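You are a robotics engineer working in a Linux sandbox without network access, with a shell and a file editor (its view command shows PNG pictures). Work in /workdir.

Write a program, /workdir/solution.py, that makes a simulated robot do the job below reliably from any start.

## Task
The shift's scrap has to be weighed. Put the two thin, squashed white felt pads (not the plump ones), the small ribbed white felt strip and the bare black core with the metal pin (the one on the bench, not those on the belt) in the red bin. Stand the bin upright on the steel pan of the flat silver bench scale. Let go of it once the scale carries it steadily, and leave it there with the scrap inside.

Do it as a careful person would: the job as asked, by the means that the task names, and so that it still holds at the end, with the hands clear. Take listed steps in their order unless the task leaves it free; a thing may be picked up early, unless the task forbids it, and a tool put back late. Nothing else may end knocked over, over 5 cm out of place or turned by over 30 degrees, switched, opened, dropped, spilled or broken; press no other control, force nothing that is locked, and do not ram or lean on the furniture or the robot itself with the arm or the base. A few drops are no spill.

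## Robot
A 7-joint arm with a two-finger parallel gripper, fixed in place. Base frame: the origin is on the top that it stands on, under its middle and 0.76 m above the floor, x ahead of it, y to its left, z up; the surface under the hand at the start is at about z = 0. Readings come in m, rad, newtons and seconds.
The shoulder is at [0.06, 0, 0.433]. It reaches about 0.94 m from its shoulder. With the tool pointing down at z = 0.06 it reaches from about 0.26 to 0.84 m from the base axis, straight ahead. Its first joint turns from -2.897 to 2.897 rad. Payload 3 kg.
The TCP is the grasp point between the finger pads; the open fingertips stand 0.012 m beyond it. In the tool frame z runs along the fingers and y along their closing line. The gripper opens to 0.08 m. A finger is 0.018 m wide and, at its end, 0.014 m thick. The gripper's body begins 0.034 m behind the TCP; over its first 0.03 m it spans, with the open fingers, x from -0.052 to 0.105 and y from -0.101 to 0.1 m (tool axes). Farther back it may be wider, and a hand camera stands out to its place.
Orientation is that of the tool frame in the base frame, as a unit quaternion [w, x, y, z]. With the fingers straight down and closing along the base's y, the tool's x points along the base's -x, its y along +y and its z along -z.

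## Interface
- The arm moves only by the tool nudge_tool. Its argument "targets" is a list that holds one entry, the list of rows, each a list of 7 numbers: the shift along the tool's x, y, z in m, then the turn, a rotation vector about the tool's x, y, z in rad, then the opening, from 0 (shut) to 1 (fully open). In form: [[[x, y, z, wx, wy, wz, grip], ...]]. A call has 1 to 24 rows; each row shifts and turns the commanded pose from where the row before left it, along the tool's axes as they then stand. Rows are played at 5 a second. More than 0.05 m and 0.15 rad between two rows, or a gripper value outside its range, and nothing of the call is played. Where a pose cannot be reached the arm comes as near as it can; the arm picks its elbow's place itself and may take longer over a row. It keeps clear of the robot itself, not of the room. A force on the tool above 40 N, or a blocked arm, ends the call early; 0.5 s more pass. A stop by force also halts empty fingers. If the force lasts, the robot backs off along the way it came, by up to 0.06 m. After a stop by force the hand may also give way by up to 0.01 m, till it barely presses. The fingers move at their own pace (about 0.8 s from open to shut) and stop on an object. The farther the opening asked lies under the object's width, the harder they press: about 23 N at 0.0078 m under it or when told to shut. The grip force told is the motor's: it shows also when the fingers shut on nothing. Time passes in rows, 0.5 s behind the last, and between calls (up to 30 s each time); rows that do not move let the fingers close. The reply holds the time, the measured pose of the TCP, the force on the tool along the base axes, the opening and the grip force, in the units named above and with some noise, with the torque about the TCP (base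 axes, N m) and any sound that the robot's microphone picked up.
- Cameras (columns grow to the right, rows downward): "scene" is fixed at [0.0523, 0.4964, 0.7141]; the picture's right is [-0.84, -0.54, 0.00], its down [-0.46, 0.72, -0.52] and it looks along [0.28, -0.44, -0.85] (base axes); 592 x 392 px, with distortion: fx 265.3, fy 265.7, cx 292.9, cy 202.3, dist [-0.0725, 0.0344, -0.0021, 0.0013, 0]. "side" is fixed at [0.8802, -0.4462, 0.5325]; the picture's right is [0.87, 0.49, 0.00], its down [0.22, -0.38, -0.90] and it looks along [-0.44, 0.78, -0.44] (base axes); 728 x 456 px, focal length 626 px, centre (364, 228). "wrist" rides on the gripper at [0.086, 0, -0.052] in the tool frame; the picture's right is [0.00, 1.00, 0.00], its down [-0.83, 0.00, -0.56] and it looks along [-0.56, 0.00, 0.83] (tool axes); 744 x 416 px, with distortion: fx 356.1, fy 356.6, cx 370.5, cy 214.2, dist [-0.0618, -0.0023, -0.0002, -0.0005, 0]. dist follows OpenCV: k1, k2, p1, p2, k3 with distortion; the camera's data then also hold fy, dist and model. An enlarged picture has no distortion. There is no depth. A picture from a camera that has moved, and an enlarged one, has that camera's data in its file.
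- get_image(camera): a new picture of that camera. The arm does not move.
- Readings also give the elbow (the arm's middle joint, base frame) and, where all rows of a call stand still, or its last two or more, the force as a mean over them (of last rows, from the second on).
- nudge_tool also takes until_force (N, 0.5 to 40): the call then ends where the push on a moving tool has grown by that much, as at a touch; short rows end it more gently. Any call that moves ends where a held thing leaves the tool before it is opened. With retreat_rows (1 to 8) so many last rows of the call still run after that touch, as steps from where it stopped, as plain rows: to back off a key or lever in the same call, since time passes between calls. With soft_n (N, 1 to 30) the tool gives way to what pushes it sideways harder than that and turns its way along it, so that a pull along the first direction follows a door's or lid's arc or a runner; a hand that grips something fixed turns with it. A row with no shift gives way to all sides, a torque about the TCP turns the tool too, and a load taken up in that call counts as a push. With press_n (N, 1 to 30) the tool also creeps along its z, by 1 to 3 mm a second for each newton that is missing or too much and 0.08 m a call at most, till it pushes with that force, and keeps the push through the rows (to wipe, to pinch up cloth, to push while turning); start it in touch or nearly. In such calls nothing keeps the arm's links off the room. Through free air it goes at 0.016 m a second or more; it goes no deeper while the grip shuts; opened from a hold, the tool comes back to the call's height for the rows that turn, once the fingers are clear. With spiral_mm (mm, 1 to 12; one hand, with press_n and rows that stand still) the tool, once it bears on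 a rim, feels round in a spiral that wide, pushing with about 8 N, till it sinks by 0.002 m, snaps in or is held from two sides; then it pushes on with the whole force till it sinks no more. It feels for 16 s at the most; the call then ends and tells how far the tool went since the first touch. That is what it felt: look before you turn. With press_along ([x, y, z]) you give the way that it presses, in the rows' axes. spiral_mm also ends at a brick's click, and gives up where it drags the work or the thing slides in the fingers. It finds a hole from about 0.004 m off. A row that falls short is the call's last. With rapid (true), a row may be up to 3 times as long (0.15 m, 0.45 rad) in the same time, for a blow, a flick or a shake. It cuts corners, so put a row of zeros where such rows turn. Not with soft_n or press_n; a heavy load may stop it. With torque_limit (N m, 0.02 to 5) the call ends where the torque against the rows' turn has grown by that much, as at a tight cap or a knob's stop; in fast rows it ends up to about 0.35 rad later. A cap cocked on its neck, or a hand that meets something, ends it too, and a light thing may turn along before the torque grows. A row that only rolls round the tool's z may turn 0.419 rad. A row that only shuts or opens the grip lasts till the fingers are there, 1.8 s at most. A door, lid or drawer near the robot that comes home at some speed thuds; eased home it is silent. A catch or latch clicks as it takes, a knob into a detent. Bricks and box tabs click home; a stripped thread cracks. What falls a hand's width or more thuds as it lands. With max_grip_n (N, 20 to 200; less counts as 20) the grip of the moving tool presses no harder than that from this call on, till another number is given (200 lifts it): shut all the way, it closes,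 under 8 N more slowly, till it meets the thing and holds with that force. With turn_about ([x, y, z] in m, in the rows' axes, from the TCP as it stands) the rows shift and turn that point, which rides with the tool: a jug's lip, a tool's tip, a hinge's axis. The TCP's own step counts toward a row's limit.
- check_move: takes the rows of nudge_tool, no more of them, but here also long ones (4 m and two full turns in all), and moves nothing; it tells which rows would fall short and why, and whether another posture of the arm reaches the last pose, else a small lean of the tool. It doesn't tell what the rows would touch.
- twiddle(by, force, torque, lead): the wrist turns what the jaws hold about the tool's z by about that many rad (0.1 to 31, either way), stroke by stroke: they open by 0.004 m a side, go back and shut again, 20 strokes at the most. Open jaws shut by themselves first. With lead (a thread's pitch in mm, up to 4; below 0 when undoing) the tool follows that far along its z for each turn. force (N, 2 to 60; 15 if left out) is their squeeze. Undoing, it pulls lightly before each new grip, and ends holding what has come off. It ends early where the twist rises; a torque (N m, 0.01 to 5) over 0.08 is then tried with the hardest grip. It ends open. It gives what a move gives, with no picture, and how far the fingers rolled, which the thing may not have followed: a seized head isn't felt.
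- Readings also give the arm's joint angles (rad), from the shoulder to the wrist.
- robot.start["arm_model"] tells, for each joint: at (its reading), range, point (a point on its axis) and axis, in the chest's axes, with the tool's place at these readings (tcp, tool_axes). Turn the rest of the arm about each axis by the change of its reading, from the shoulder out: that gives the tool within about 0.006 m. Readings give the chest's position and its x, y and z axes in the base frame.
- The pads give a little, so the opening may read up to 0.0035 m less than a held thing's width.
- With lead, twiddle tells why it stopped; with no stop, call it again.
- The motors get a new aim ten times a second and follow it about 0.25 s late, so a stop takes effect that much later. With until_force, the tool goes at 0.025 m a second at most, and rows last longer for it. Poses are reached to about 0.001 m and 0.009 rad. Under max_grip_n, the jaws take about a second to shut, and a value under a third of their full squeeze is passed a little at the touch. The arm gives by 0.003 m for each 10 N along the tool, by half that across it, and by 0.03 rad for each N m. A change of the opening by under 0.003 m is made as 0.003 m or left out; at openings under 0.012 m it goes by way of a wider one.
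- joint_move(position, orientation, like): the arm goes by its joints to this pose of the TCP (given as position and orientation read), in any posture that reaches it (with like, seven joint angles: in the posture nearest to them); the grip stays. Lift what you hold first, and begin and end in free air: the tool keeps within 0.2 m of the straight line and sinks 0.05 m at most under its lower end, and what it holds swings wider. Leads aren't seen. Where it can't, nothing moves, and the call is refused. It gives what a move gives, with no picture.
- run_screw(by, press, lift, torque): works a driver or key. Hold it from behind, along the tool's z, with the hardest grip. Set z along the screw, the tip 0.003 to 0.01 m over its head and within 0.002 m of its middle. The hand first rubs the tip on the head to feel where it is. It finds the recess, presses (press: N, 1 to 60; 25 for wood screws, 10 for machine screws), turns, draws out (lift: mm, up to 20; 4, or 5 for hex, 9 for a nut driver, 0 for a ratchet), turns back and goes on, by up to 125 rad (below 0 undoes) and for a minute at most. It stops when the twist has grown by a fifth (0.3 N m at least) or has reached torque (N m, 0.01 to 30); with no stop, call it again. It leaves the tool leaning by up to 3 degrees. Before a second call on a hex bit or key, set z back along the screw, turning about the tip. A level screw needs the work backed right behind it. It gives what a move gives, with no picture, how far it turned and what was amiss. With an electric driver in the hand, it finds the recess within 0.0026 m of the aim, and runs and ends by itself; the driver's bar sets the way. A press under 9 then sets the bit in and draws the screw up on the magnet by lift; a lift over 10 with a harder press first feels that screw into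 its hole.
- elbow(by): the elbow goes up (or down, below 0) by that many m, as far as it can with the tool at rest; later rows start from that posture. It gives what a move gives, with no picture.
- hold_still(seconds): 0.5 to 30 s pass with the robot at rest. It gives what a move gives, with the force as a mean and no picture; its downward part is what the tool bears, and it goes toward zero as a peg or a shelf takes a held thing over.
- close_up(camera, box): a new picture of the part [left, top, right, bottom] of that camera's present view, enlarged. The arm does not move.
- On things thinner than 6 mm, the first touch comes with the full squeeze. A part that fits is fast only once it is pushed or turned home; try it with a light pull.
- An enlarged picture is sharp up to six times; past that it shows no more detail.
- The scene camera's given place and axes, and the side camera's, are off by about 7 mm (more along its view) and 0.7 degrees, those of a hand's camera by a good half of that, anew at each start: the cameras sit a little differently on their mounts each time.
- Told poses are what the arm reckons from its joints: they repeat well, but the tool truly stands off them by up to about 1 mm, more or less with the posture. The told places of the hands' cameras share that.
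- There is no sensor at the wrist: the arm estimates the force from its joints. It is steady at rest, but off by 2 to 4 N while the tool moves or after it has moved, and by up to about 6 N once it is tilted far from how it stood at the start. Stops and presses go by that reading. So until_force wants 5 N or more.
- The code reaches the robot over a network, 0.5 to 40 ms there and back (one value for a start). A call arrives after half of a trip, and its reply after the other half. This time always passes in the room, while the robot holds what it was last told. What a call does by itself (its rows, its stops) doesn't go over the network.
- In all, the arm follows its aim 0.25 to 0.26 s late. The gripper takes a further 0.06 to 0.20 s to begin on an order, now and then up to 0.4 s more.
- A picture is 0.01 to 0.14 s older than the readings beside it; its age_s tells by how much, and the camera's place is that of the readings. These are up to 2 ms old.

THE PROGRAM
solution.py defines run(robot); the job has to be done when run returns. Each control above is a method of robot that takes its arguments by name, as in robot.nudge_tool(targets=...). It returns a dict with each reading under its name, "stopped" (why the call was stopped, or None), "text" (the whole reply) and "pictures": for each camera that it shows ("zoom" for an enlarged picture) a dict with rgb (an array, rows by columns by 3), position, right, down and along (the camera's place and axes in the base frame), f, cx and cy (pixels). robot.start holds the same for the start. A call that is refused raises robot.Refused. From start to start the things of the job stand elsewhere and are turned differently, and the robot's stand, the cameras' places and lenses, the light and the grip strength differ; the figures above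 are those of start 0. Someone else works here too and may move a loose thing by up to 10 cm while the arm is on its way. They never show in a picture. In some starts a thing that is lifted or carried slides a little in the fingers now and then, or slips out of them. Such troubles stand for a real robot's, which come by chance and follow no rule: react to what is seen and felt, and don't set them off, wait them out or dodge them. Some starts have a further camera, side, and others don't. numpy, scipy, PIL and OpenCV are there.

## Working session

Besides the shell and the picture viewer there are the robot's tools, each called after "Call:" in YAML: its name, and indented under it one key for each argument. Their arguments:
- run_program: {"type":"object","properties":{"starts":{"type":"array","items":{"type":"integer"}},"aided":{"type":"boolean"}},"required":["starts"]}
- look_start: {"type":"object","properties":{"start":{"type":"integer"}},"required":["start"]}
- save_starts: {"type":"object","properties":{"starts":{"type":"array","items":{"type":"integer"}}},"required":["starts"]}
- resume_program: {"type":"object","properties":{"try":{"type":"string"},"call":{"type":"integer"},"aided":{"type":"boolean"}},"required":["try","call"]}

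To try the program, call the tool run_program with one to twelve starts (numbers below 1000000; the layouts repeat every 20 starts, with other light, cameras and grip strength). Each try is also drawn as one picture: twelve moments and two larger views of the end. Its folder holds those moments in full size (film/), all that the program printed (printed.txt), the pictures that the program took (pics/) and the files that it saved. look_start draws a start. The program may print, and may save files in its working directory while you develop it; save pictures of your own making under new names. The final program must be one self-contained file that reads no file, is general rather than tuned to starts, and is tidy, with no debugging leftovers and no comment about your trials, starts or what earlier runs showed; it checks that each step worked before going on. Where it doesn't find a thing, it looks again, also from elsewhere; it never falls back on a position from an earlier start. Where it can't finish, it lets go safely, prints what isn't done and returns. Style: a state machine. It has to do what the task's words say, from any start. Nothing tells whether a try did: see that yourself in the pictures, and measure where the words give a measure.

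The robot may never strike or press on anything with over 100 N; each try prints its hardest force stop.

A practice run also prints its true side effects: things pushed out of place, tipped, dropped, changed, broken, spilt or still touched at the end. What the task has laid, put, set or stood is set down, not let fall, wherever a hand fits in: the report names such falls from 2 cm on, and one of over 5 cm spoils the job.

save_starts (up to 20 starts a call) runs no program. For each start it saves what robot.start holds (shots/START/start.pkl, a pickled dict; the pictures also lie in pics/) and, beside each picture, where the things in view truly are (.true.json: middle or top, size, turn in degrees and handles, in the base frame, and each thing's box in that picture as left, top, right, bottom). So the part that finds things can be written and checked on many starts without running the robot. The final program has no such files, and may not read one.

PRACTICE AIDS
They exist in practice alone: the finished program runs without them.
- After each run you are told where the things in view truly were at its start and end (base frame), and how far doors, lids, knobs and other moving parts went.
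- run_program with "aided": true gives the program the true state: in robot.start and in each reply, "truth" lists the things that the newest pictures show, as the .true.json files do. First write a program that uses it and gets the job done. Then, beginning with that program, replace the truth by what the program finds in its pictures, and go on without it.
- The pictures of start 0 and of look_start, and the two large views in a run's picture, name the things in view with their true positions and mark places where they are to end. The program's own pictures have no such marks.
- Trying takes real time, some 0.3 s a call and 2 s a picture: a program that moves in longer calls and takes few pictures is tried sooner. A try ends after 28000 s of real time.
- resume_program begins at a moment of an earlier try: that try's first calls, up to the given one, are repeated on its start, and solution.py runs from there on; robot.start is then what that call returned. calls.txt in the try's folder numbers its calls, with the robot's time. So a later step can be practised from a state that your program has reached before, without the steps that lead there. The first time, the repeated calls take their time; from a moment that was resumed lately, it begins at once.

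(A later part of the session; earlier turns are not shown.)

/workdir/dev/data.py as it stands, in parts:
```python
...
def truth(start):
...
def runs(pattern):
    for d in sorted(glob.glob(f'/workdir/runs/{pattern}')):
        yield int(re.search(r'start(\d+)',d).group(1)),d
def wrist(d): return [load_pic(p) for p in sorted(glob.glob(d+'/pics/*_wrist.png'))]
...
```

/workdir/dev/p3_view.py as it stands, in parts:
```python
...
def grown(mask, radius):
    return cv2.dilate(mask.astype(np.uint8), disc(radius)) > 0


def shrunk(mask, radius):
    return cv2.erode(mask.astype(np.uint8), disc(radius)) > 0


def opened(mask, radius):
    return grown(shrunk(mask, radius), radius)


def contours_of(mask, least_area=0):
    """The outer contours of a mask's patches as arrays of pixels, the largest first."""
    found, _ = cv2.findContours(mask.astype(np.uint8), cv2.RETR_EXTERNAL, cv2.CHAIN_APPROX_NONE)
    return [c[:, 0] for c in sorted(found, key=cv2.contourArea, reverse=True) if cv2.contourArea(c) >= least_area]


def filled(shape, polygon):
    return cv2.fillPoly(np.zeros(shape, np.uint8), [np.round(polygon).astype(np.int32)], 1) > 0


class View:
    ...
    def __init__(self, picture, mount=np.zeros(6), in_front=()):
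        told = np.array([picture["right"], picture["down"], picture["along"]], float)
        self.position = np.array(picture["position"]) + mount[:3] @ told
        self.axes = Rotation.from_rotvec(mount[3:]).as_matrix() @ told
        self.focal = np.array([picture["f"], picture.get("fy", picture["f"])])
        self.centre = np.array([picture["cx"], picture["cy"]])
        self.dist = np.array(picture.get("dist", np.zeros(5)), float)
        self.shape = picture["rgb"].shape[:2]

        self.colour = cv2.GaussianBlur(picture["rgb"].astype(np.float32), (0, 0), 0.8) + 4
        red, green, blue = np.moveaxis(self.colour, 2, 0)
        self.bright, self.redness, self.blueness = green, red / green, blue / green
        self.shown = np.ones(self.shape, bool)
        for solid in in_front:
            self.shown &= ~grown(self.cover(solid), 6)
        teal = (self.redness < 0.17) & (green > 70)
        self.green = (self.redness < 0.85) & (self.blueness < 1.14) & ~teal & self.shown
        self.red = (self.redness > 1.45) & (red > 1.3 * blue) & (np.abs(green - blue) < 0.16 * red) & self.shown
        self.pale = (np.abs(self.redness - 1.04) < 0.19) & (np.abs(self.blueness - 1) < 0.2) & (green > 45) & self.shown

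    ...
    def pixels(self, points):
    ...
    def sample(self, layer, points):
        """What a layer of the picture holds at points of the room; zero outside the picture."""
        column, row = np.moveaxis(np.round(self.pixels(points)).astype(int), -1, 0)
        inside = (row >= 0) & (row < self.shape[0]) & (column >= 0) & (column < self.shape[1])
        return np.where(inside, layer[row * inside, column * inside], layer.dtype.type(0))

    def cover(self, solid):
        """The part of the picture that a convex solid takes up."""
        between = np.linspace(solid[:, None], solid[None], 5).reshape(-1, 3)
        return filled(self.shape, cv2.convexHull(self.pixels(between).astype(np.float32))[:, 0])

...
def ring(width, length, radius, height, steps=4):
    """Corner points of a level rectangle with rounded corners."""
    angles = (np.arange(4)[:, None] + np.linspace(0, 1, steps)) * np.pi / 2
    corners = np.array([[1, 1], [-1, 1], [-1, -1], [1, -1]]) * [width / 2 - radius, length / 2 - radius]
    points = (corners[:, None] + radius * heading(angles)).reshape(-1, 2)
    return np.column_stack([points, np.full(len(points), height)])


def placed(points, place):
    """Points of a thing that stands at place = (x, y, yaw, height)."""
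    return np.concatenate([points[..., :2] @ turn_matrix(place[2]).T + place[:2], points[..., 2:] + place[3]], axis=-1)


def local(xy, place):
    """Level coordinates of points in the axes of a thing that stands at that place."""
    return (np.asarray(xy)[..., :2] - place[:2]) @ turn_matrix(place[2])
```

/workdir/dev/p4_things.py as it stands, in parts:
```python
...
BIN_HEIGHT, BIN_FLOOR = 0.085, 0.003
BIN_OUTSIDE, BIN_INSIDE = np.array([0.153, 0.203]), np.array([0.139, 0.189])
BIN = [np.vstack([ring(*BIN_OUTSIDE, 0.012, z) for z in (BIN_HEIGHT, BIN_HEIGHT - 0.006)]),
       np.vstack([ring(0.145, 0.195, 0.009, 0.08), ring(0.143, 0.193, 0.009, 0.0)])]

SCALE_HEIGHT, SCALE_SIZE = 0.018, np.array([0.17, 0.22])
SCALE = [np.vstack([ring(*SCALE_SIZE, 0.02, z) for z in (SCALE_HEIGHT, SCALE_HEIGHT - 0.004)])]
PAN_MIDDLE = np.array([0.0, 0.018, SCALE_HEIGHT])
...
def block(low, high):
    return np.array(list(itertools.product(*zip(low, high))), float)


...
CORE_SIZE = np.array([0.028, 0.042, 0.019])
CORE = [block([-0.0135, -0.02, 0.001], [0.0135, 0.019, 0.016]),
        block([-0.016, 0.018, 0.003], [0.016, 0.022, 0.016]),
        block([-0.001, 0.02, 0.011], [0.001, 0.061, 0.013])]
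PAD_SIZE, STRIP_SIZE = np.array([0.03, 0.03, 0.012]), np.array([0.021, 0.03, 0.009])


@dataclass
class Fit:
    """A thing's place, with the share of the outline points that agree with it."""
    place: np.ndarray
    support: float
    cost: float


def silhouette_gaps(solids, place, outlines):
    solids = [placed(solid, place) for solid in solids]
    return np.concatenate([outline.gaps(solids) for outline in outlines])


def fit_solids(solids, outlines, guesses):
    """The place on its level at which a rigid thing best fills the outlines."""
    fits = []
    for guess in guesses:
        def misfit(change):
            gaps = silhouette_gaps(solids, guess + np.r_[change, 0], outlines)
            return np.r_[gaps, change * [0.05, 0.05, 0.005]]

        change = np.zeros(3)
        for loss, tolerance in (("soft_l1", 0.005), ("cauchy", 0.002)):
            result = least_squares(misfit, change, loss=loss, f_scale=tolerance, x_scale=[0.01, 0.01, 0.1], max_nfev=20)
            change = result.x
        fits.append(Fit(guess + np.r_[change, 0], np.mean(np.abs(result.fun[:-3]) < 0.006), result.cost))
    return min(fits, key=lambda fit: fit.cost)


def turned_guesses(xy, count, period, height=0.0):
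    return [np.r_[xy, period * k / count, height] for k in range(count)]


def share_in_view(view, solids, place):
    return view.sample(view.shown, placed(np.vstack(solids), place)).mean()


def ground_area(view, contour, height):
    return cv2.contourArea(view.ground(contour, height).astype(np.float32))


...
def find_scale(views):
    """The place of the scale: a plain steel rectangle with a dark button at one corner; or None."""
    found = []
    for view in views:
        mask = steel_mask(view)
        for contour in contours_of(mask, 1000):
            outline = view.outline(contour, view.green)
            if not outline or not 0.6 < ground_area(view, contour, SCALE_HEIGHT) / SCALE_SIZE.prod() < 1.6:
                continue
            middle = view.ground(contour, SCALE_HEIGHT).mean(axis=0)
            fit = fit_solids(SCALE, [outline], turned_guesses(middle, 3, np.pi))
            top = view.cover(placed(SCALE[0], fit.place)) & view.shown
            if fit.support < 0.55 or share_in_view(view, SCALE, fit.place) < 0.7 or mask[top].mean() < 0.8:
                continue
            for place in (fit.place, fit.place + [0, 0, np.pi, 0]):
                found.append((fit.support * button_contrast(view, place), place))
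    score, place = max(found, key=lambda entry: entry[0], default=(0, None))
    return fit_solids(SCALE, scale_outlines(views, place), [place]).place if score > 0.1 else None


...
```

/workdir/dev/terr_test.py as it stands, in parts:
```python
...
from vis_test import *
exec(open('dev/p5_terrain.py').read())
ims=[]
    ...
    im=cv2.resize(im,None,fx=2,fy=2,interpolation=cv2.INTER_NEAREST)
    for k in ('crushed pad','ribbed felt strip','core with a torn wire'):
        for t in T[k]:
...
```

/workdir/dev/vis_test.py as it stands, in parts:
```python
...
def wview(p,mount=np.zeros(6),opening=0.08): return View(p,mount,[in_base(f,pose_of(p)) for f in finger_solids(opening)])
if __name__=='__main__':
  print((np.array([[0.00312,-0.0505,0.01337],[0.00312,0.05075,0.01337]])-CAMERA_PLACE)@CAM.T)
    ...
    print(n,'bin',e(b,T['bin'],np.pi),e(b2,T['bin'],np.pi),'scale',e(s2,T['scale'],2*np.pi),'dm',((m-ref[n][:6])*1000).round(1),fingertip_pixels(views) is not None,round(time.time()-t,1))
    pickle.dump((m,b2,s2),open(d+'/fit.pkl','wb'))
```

View /tmp/m.png

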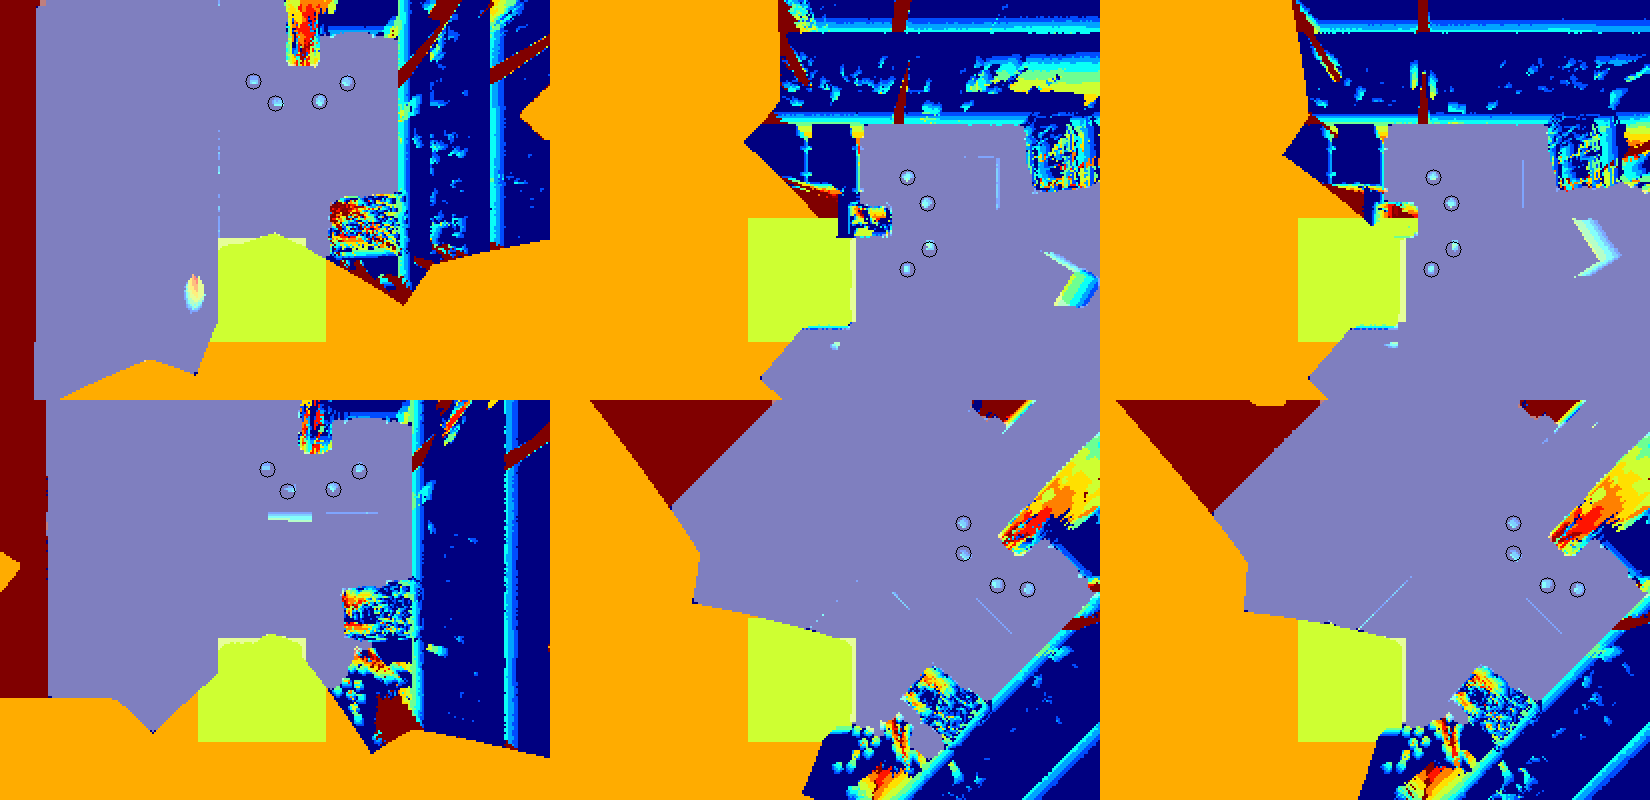

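```bash
cd /workdir; cat > dev/p5_terrain.py <<'E'

# ---------------------------------------------------------------- the bench

class Terrain:
    """How high things may stand on the bench, cell by cell.

    Wherever a picture shows green bench or floor, the whole line of sight is free.
    """

    CELL, RANGE = 0.008, 1.1
    LEVELS = (0.0, 0.012, 0.025, 0.045, 0.07, 0.1, 0.13, 0.17, 0.22, 0.28)
    UNSEEN, TALL = 0.15, 2.0
    # The robot's own stand: its plate, and the columns (x, y, radius) that rise from it.
    PLATE_PLACE, PLATE_SIZE = np.array([-0.022, 0.048, 0.0, 0.0]), np.array([0.335, 0.345, 0.1])
    COLUMNS = ((0.06, 0.0, 0.08), (-0.155, 0.175, 0.04))

    def __init__(self):
        ticks = np.arange(-self.RANGE, self.RANGE, self.CELL)
        self.xy = np.stack(np.meshgrid(ticks, ticks, indexing="ij"), axis=-1)
        self.carved = np.full(self.xy.shape[:2], self.TALL, np.float32)
        self.seen, self.behind_bin, self.stood_on = np.zeros((3, *self.carved.shape), bool)
        self.stood_on[self.cells([0.0, 0.0])] = True

    def cells(self, points):
        index = np.round((np.asarray(points)[..., :2] + self.RANGE) / self.CELL).astype(int)
        return tuple(np.moveaxis(np.clip(index, 0, len(self.xy) - 1), -1, 0))

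    def footprint(self, place, size, margin=0.0):
        return (np.abs(local(self.xy, place)) < size[:2] / 2 + margin).all(axis=-1)

    def round_about(self, xy, radius):
        return np.linalg.norm(self.xy - xy[:2], axis=-1) < radius

    def add(self, view):
        green, red = shrunk(view.green, 1), grown(view.red, 4) & view.shown
        ground = np.dstack([self.xy, np.zeros(self.carved.shape)])
        self.seen |= view.sample(view.shown & ~red, ground)
        self.behind_bin |= view.sample(red, ground)
        for level in self.LEVELS:
            unsure = self.carved > level
            low_things = red | view.teal if level > BIN_HEIGHT else False
            free = view.sample(green | low_things, ground[unsure] + [0, 0, level])
            self.carved[unsure] = np.where(free, level, self.carved[unsure])

    def clear(self, place, size, margin):
        """Takes the ground under and round a known thing for plain bench."""
        self.carved[self.footprint(place, size, margin)] = 0
        self.stood_on |= self.footprint(place, size, -0.004)

    def heights(self, things=()):
        """The height of each cell, with the robot's stand and these (place, size) on it."""
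        heights = np.where(self.seen, self.carved, np.minimum(self.carved, self.UNSEEN * ~self.behind_bin))
        beside_plate = self.footprint(self.PLATE_PLACE, self.PLATE_SIZE, 0.08)
        heights[beside_plate] = np.minimum(heights[beside_plate], self.PLATE_SIZE[2])
        for place, size in [(self.PLATE_PLACE, self.PLATE_SIZE), *things]:
            inside = self.footprint(place, size)
            heights[inside] = np.maximum(heights[inside], place[3] + size[2])
        for *xy, radius in self.COLUMNS:
            heights[self.round_about(xy, radius)] = self.TALL
        return heights.astype(np.float32)

    def open_ground(self, point):
        """The ground that hangs together with this point, with the small things on it; the rail ends it."""
        _, labels = cv2.connectedComponents(opened(self.heights() == 0, 2).astype(np.uint8), connectivity=4)
        return shrunk(grown(labels == labels[self.cells(point)], 5), 5)

    def sure_bench(self):
        """The ground between the things that stand on the bench: the floor is just as green."""
        corners = np.argwhere(self.stood_on)[:, ::-1].astype(np.int32)
        return filled(self.carved.shape, cv2.convexHull(corners)[:, 0])


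class Scene:
    """What has been seen so far: the bin, the scale, the scrap and the room round them."""

    def __init__(self):
        self.terrain = Terrain()
        self.bin = self.scale = None
        self.sighted = []
        self.pieces = []

    def put_bin(self, place):
        self.bin = place
        self.terrain.clear(place, BIN_SIZE, 0.015)

    def put_scale(self, place):
        self.scale = place
        self.terrain.clear(place, SCALE_SIZE, 0.015)

    def things(self, but=None):
        """(place, size) of each known thing, but for the one that stands at the given place."""
        things = [(self.bin, BIN_SIZE), (self.scale, SCALE_SIZE)] + [(p.place, p.size) for p in self.pieces]
        return [(place, size) for place, size in things
                if place is not None and (but is None or np.linalg.norm(place[:2] - but[:2]) > 0.015)]

    def note(self, view):
        """Takes in a picture; returns the small things that it shows on the bench."""
        self.terrain.add(view)
        bare = shrunk(view.green, 3)
        self.sighted = [s for s in self.sighted if not view.sample(bare, np.r_[s.xy, 0.006])]
        new = sightings(view, [placed(SCALE[0], self.scale)])
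        self.sighted += new
        return new

    def forget(self, xy):
        self.sighted = [s for s in self.sighted if np.linalg.norm(s.xy - xy[:2]) > SAME_PIECE]
        self.pieces = [p for p in self.pieces if np.linalg.norm(p.place[:2] - xy[:2]) > SAME_PIECE]

    def sort_out(self):
        """Lists the things on the bench that may be scrap, the likeliest first."""
        ground, level = self.terrain.open_ground(self.scale), self.terrain.heights() == 0
        groups = []
        for sighting in sorted(self.sighted, key=lambda s: (not s.whole, s.distance)):
            group = next((g for g in groups if np.linalg.norm(g[0].xy - sighting.xy) < SAME_PIECE), None)
            if group is None:
                groups.append([sighting])
            elif sighting.whole and sighting.is_core == group[0].is_core:
                group.append(sighting)
        ranked = []
        for group in groups:
            if ground[self.terrain.cells(group[0].xy)] and np.linalg.norm(group[0].xy) < 1.05:
                piece = measure(group[:3])
                clutter = 1 - level[self.terrain.round_about(piece.place, 0.09)].mean()
                heap = sum(np.linalg.norm(other[0].xy - group[0].xy) < 0.09 for other in groups) - 1
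                ranked.append((piece.misfit + 1.5 / len(group) + 4 * clutter + 0.7 * heap, piece))
        self.pieces = [piece for doubt, piece in sorted(ranked, key=lambda entry: entry[0]) if doubt < 5]
        self.ranked = ranked
        for piece in self.pieces:
            if piece.misfit < 1.2 and len(piece.seen) > 1:
                self.terrain.clear(piece.place, piece.size, 0.02)
E
python - <<'E'
import re
p='/workdir/dev/p3_view.py'; s=open(p).read()
s=s.replace("""        teal = (self.redness < 0.17) & (green > 70)
        self.green = (self.redness < 0.85) & (self.blueness < 1.14) & ~teal & self.shown""","""        self.teal = (self.redness < 0.17) & (green > 70) & self.shown
        self.green = (self.redness < 0.85) & (self.blueness < 1.14) & ~self.teal & self.shown""")
open(p,'w').write(s)
p='/workdir/dev/p4_things.py'; s=open(p).read()
s=s.replace("""BIN_OUTSIDE, BIN_INSIDE = np.array([0.153, 0.203]), np.array([0.139, 0.189])
BIN = [np.vstack([ring(*BIN_OUTSIDE, 0.012""","""BIN_SIZE, BIN_INSIDE = np.array([0.153, 0.203, BIN_HEIGHT]), np.array([0.139, 0.189])
BIN = [np.vstack([ring(*BIN_SIZE[:2], 0.012""")
s=s.replace("""SCALE_HEIGHT, SCALE_SIZE = 0.018, np.array([0.17, 0.22])
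SCALE = [np.vstack([ring(*SCALE_SIZE, 0.02""","""SCALE_HEIGHT = 0.018
SCALE_SIZE = np.array([0.17, 0.22, SCALE_HEIGHT])
SCALE = [np.vstack([ring(*SCALE_SIZE[:2], 0.02""")
s=s.replace("/ SCALE_SIZE.prod()","/ SCALE_SIZE[:2].prod()")
s=s.replace("""np.array([0.021, 0.03, 0.009])
""","""np.array([0.021, 0.03, 0.009])
SAME_PIECE = 0.025
""")
i=s.index("@dataclass\nclass Sighting")
s=s[:i]+'''@dataclass
class Sighting:
    """A small white or black thing in one picture."""
    is_core: bool
    xy: np.ndarray
    outline: Outline
    whole: bool

    @property
    def distance(self):
        return np.linalg.norm(self.outline.view.position - np.r_[self.xy, 0])


def sightings(view, covered=()):
    """The small sharp-edged patches of a picture that lie alone on a green ground."""
    hidden = grown(view.red, 2) | ~view.shown
    for solid in covered:
        hidden |= grown(view.cover(solid), 2)
    found = []
    for threshold in (0.86, 0.93):
        mask = (view.redness > threshold) & ~hidden
        for contour in contours_of(mask, 30):
            xy, area = view.ground(contour, 0.008).mean(axis=0), ground_area(view, contour, 0.008)
            if not 2.5e-4 < area < 3.5e-3 or any(np.linalg.norm(xy - other.xy) < 0.02 for other in found):
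                continue
            corner = np.maximum(contour.min(axis=0) - 8, 0)
            crop = np.s_[corner[1]:contour[:, 1].max() + 9, corner[0]:contour[:, 0].max() + 9]
            patch = filled(mask[crop].shape, contour - corner)
            border = grown(patch, 5) & ~grown(patch, 2)
            ground, inside = border & ~hidden[crop], shrunk(patch, 1)
            if ground.sum() < 0.5 * border.sum() or not inside.any():
                continue
            redness, bright = view.redness[crop], view.bright[crop]
            if np.median(redness[inside]) - np.percentile(redness[ground], 70) < 0.1:
                continue
            is_core = np.mean(bright[inside] < 75) > 0.22
            is_felt = np.mean(view.pale[crop][inside]) > 0.8 and np.percentile(bright[inside], 70) > 130
            outline = view.outline(contour, ~grown(hidden, 6))
            if outline and (is_core or is_felt) and np.mean(view.blueness[crop][ground] < 1.14) > 0.8:
                clear = contour.min() > 2 and (contour.max(axis=0) + 3 < view.shape[::-1]).all()
                found.append(Sighting(is_core, xy, outline, clear and ground.sum() > 0.95 * border.sum()))
    return found


@dataclass
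class Scrap:
    """A piece of scrap as it lies; `size` is along its own x, y and z."""
    kind: str
    place: np.ndarray
    size: np.ndarray
    misfit: float
    seen: list

    @property
    def solids(self):
        return CORE if self.kind == "core" else [lying_block(self.size)]


def lying_block(size):
    return block(size * [-0.5, -0.5, 0], size * [0.5, 0.5, 1])


def measure_core(seen):
    fit = fit_solids(CORE, [seen[0].outline], turned_guesses(seen[0].xy, 8, 2 * np.pi))
    gaps = silhouette_gaps(CORE, fit.place, [seen[0].outline])
    return Scrap("core", fit.place, CORE_SIZE, np.abs(gaps).mean() / 0.003, seen)


def measure_felt(seen):
    """Fits a block to the outlines; the first one tells its place."""
    pixel_sizes = [s.distance / s.outline.view.focal[0] for s in seen]

    def misfit(values):
        shifts = np.r_[0, 0, values[6:]].reshape(-1, 2)
        parts = [(values[3:6] - [0.028, 0.028, 0.011]) / [0.02, 0.02, 0.006], values[6:] / 0.003]
        for sighting, pixel, shift in zip(seen, pixel_sizes, shifts):
            place = np.r_[values[:2] + shift, values[2], 0]
            gaps = silhouette_gaps([lying_block(values[3:6])], place, [sighting.outline]) - 0.5 * pixel
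            parts.append(gaps / (pixel + 0.0003) * np.sqrt(20 / len(gaps)))
        return np.concatenate(parts)

    guesses = [np.r_[seen[0].xy, yaw, 0.028, 0.028, 0.011, np.zeros(2 * len(seen) - 2)] for yaw in (0.0, 0.5, 1.0)]
    scales = np.r_[0.002, 0.002, 0.1, np.full(2 * len(seen) + 1, 0.002)]
    best = min((least_squares(misfit, guess, loss="soft_l1", x_scale=scales, max_nfev=25) for guess in guesses),
               key=lambda result: result.cost)
    size = np.abs(best.x[3:6])
    off_size = min(np.linalg.norm(np.sort(size) - np.sort(wanted)) for wanted in (PAD_SIZE, STRIP_SIZE))
    return Scrap("felt", np.r_[best.x[:3], 0], size, off_size / 0.007, seen)


def measure(seen):
    """The piece that these sightings show, the nearest one first."""
    return measure_core(seen) if seen[0].is_core else measure_felt(seen)
'''
open(p,'w').write(s)
E
cat > dev/scrap_test.py <<'E'
import sys; sys.path.insert(0,'dev')
from vis_test import *
exec(open('dev/p5_terrain.py').read())
def scene_of(d):
    m,b,s=pickle.load(open(d+'/fit.pkl','rb'))
    sc=Scene(); sc.put_bin(b); sc.put_scale(s)
    for p in wrist(d)[1:]: sc.note(wview(p,m))
    sc.sort_out(); return sc
if __name__=='__main__':
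  for n,d in runs(sys.argv[1]):
    T=truth(n); t=time.time(); sc=scene_of(d)
    tr=[(k,np.array(t['centre'][:2]),t) for k in ('crushed pad','ribbed felt strip','core with a torn wire') for t in T[k]]
    out=[]
    for doubt,p in sorted(sc.ranked,key=lambda e:e[0]):
        k,c,_=min(tr,key=lambda e:np.linalg.norm(e[1]-p.place[:2])); e=np.linalg.norm(c-p.place[:2])
        out.append(f"{p.kind}:{doubt:.1f}:"+(k[:3] if e<0.03 else 'FALSE'+str(local(p.place,sc.scale).round(2))))
    print(n,round(time.time()-t,1),' '.join(out))
E
python dev/scrap_test.py '00[45]_*'
```

```text
21 2.9 felt:1.1:cru felt:1.1:rib core:1.5:cor felt:1.7:cru felt:13.5:FALSE[ 0.3  -0.47] felt:25.0:FALSE[-0.44  0.08] felt:62.2:FALSE[-0.14 -0.46]
26 2.6 felt:0.9:rib core:1.0:cor felt:1.2:cru felt:1.4:cru
27 2.3 felt:1.1:rib core:1.1:cor felt:1.4:cru felt:1.4:cru
32 2.4 felt:1.0:cru felt:1.3:cru core:1.4:cor felt:1.6:rib
38 2.5 felt:0.9:cru felt:1.2:cru felt:1.5:rib felt:2.7:cor felt:3.7:FALSE[0.44 0.26]
39 2.9 felt:1.0:cru felt:1.5:rib core:1.5:cor felt:2.5:cru felt:9.7:FALSE[-0.46 -0.04]
22 3.0 felt:1.0:cru felt:1.2:rib felt:1.2:cru core:1.4:cor felt:4.7:FALSE[-0.51 -0.18] felt:8.7:FALSE[-0.47  0.02] felt:10.7:FALSE[-0.43 -0.18]
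28 2.5 felt:1.1:cru felt:1.3:cru felt:1.4:rib core:1.8:cor felt:15.5:FALSE[-0.36  0.27]
31 2.0 felt:0.8:rib felt:1.1:cru core:1.4:cor felt:1.4:cru felt:46.9:FALSE[-0.28 -0.49]
33 2.2 felt:1.2:rib core:1.3:cor felt:1.5:cru felt:2.6:cru
```

```bash
cd /workdir; cat > /tmp/t.py <<'E'
import sys; sys.path.insert(0,'dev')
from scrap_test import *
rows={'cor':[], 'cru':[], 'rib':[]}
for n,d in runs('00[45]_*'):
    T=truth(n); m,b,s=pickle.load(open(d+'/fit.pkl','rb'))
    for p in wrist(d)[1:]:
        v=wview(p,m); S=sightings(v)
        for k in ('crushed pad','ribbed felt strip','core with a torn wire'):
            for t in T[k]:
                c=np.array(t['centre']); u=v.pixels(c).round().astype(int)
                if 25<u[0]<719 and 25<u[1]<391 and v.shown[u[1],u[0]]:
                    im=cv2.resize(p['rgb'][u[1]-24:u[1]+24,u[0]-24:u[0]+24,::-1],None,fx=1.6,fy=1.6)
                    hit=[x for x in S if np.linalg.norm(x.xy-c[:2])<0.03]
                    cv2.putText(im,(''.join('C' if x.is_core else 'F' for x in hit) or '-')+str(n),(1,11),0,0.4,(0,255,255) if hit and hit[0].is_core==(k[:3]=='cor') else (0,0,255),1)
                    rows[k[:3]].append((im,bool(hit) and hit[0].is_core==(k[:3]=='cor')))
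ims=[i for i,ok in rows['cor']]+[i for k in ('cru','rib') for i,ok in rows[k] if not ok]+[i for i,ok in rows['cru'][::6]]
while len(ims)%20: ims.append(ims[0]*0)
cv2.imwrite('/tmp/m.png',np.vstack([np.hstack(ims[k:k+20]) for k in range(0,len(ims),20)]))
print({k:(len(r),sum(ok for i,ok in r)) for k,r in rows.items()})
E
python /tmp/t.py
```

```text
{'cor': (47, np.int64(39)), 'cru': (71, np.int64(70)), 'rib': (36, np.int64(36))}
```

View /tmp/m.png

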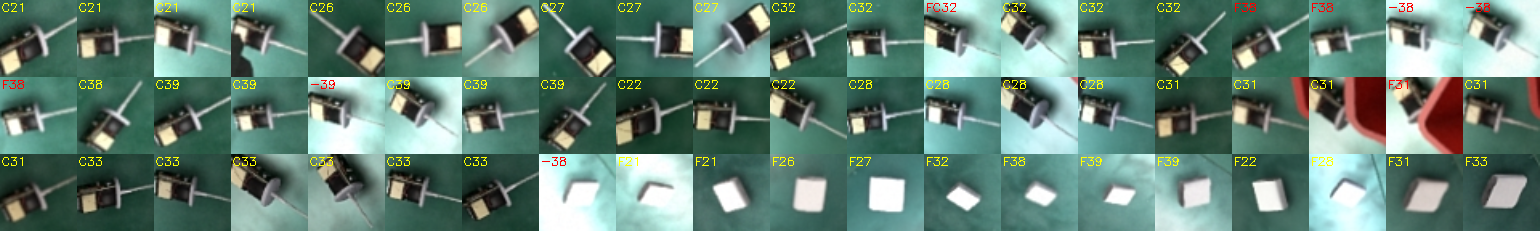

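```bash
cd /workdir; python - <<'E'
p='/workdir/dev/p4_things.py'; s=open(p).read()
s=s.replace("""    found = []
    for threshold in (0.86, 0.93):
        mask = (view.redness > threshold) & ~hidden""","""    black = (view.redness > 0.72) & (view.bright < 75)
    found = []
    for threshold in (0.86, 0.93):
        mask = ((view.redness > threshold) | black) & ~hidden""")
s=s.replace("""            is_core = np.mean(bright[inside] < 75) > 0.22
""","""            is_core = np.mean(bright[inside] < 75) > 0.22
            STAT.append((xy,np.mean(bright[inside] < 75),np.percentile(bright[inside],15)/np.percentile(bright[inside],90),np.percentile(bright[inside],70),np.median(redness[inside]) - np.percentile(redness[ground], 70)))
""")
open('/tmp/p4.py','w').write(s)
open(p,'w').write(''.join(l for l in s.splitlines(True) if 'STAT' not in l))
E
cat > /tmp/t2.py <<'E'
import sys; sys.path.insert(0,'dev')
from scrap_test import *
exec(open('/tmp/p4.py').read())
R={'cor':[], 'cru':[], 'rib':[]}
for n,d in runs('00[45]_*'):
    T=truth(n); m,b,s=pickle.load(open(d+'/fit.pkl','rb'))
    for p in wrist(d)[1:]:
        STAT=[]; v=wview(p,m); S=sightings(v)
        for k in ('crushed pad','ribbed felt strip','core with a torn wire'):
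            for t in T[k]:
                R[k[:3]]+=[x[1:] for x in STAT if np.linalg.norm(x[0]-t['centre'][:2])<0.03]
for k,r in R.items(): print(k,len(r)); print(np.percentile(r,[0,5,50,95,100],axis=0).round(2).T)
E
python /tmp/t2.py; python /tmp/t.py
```

```text
cor 54
[[1.5000e-01 2.3000e-01 3.7000e-01 5.9000e-01 6.5000e-01]
 [1.2000e-01 1.4000e-01 2.0000e-01 2.9000e-01 3.4000e-01]
 [9.9510e+01 1.0684e+02 1.5057e+02 1.8954e+02 2.5837e+02]
 [1.0000e-01 1.5000e-01 3.9000e-01 4.9000e-01 5.0000e-01]]
cru 86
[[0.0000e+00 0.0000e+00 0.0000e+00 3.0000e-02 1.1000e-01]
 [4.0000e-01 4.6000e-01 7.5000e-01 9.3000e-01 9.8000e-01]
 [1.8868e+02 1.9727e+02 2.5766e+02 2.5868e+02 2.5884e+02]
 [1.1000e-01 1.5000e-01 3.3000e-01 3.8000e-01 4.0000e-01]]
rib 48
[[0.0000e+00 0.0000e+00 0.0000e+00 0.0000e+00 1.0000e-02]
 [5.5000e-01 6.2000e-01 7.0000e-01 8.7000e-01 9.3000e-01]
 [1.6770e+02 1.7299e+02 2.2567e+02 2.5642e+02 2.5794e+02]
 [1.5000e-01 2.5000e-01 4.2000e-01 4.6000e-01 4.8000e-01]]
{'cor': (47, np.int64(42)), 'cru': (71, np.int64(70)), 'rib': (36, np.int64(36))}
```

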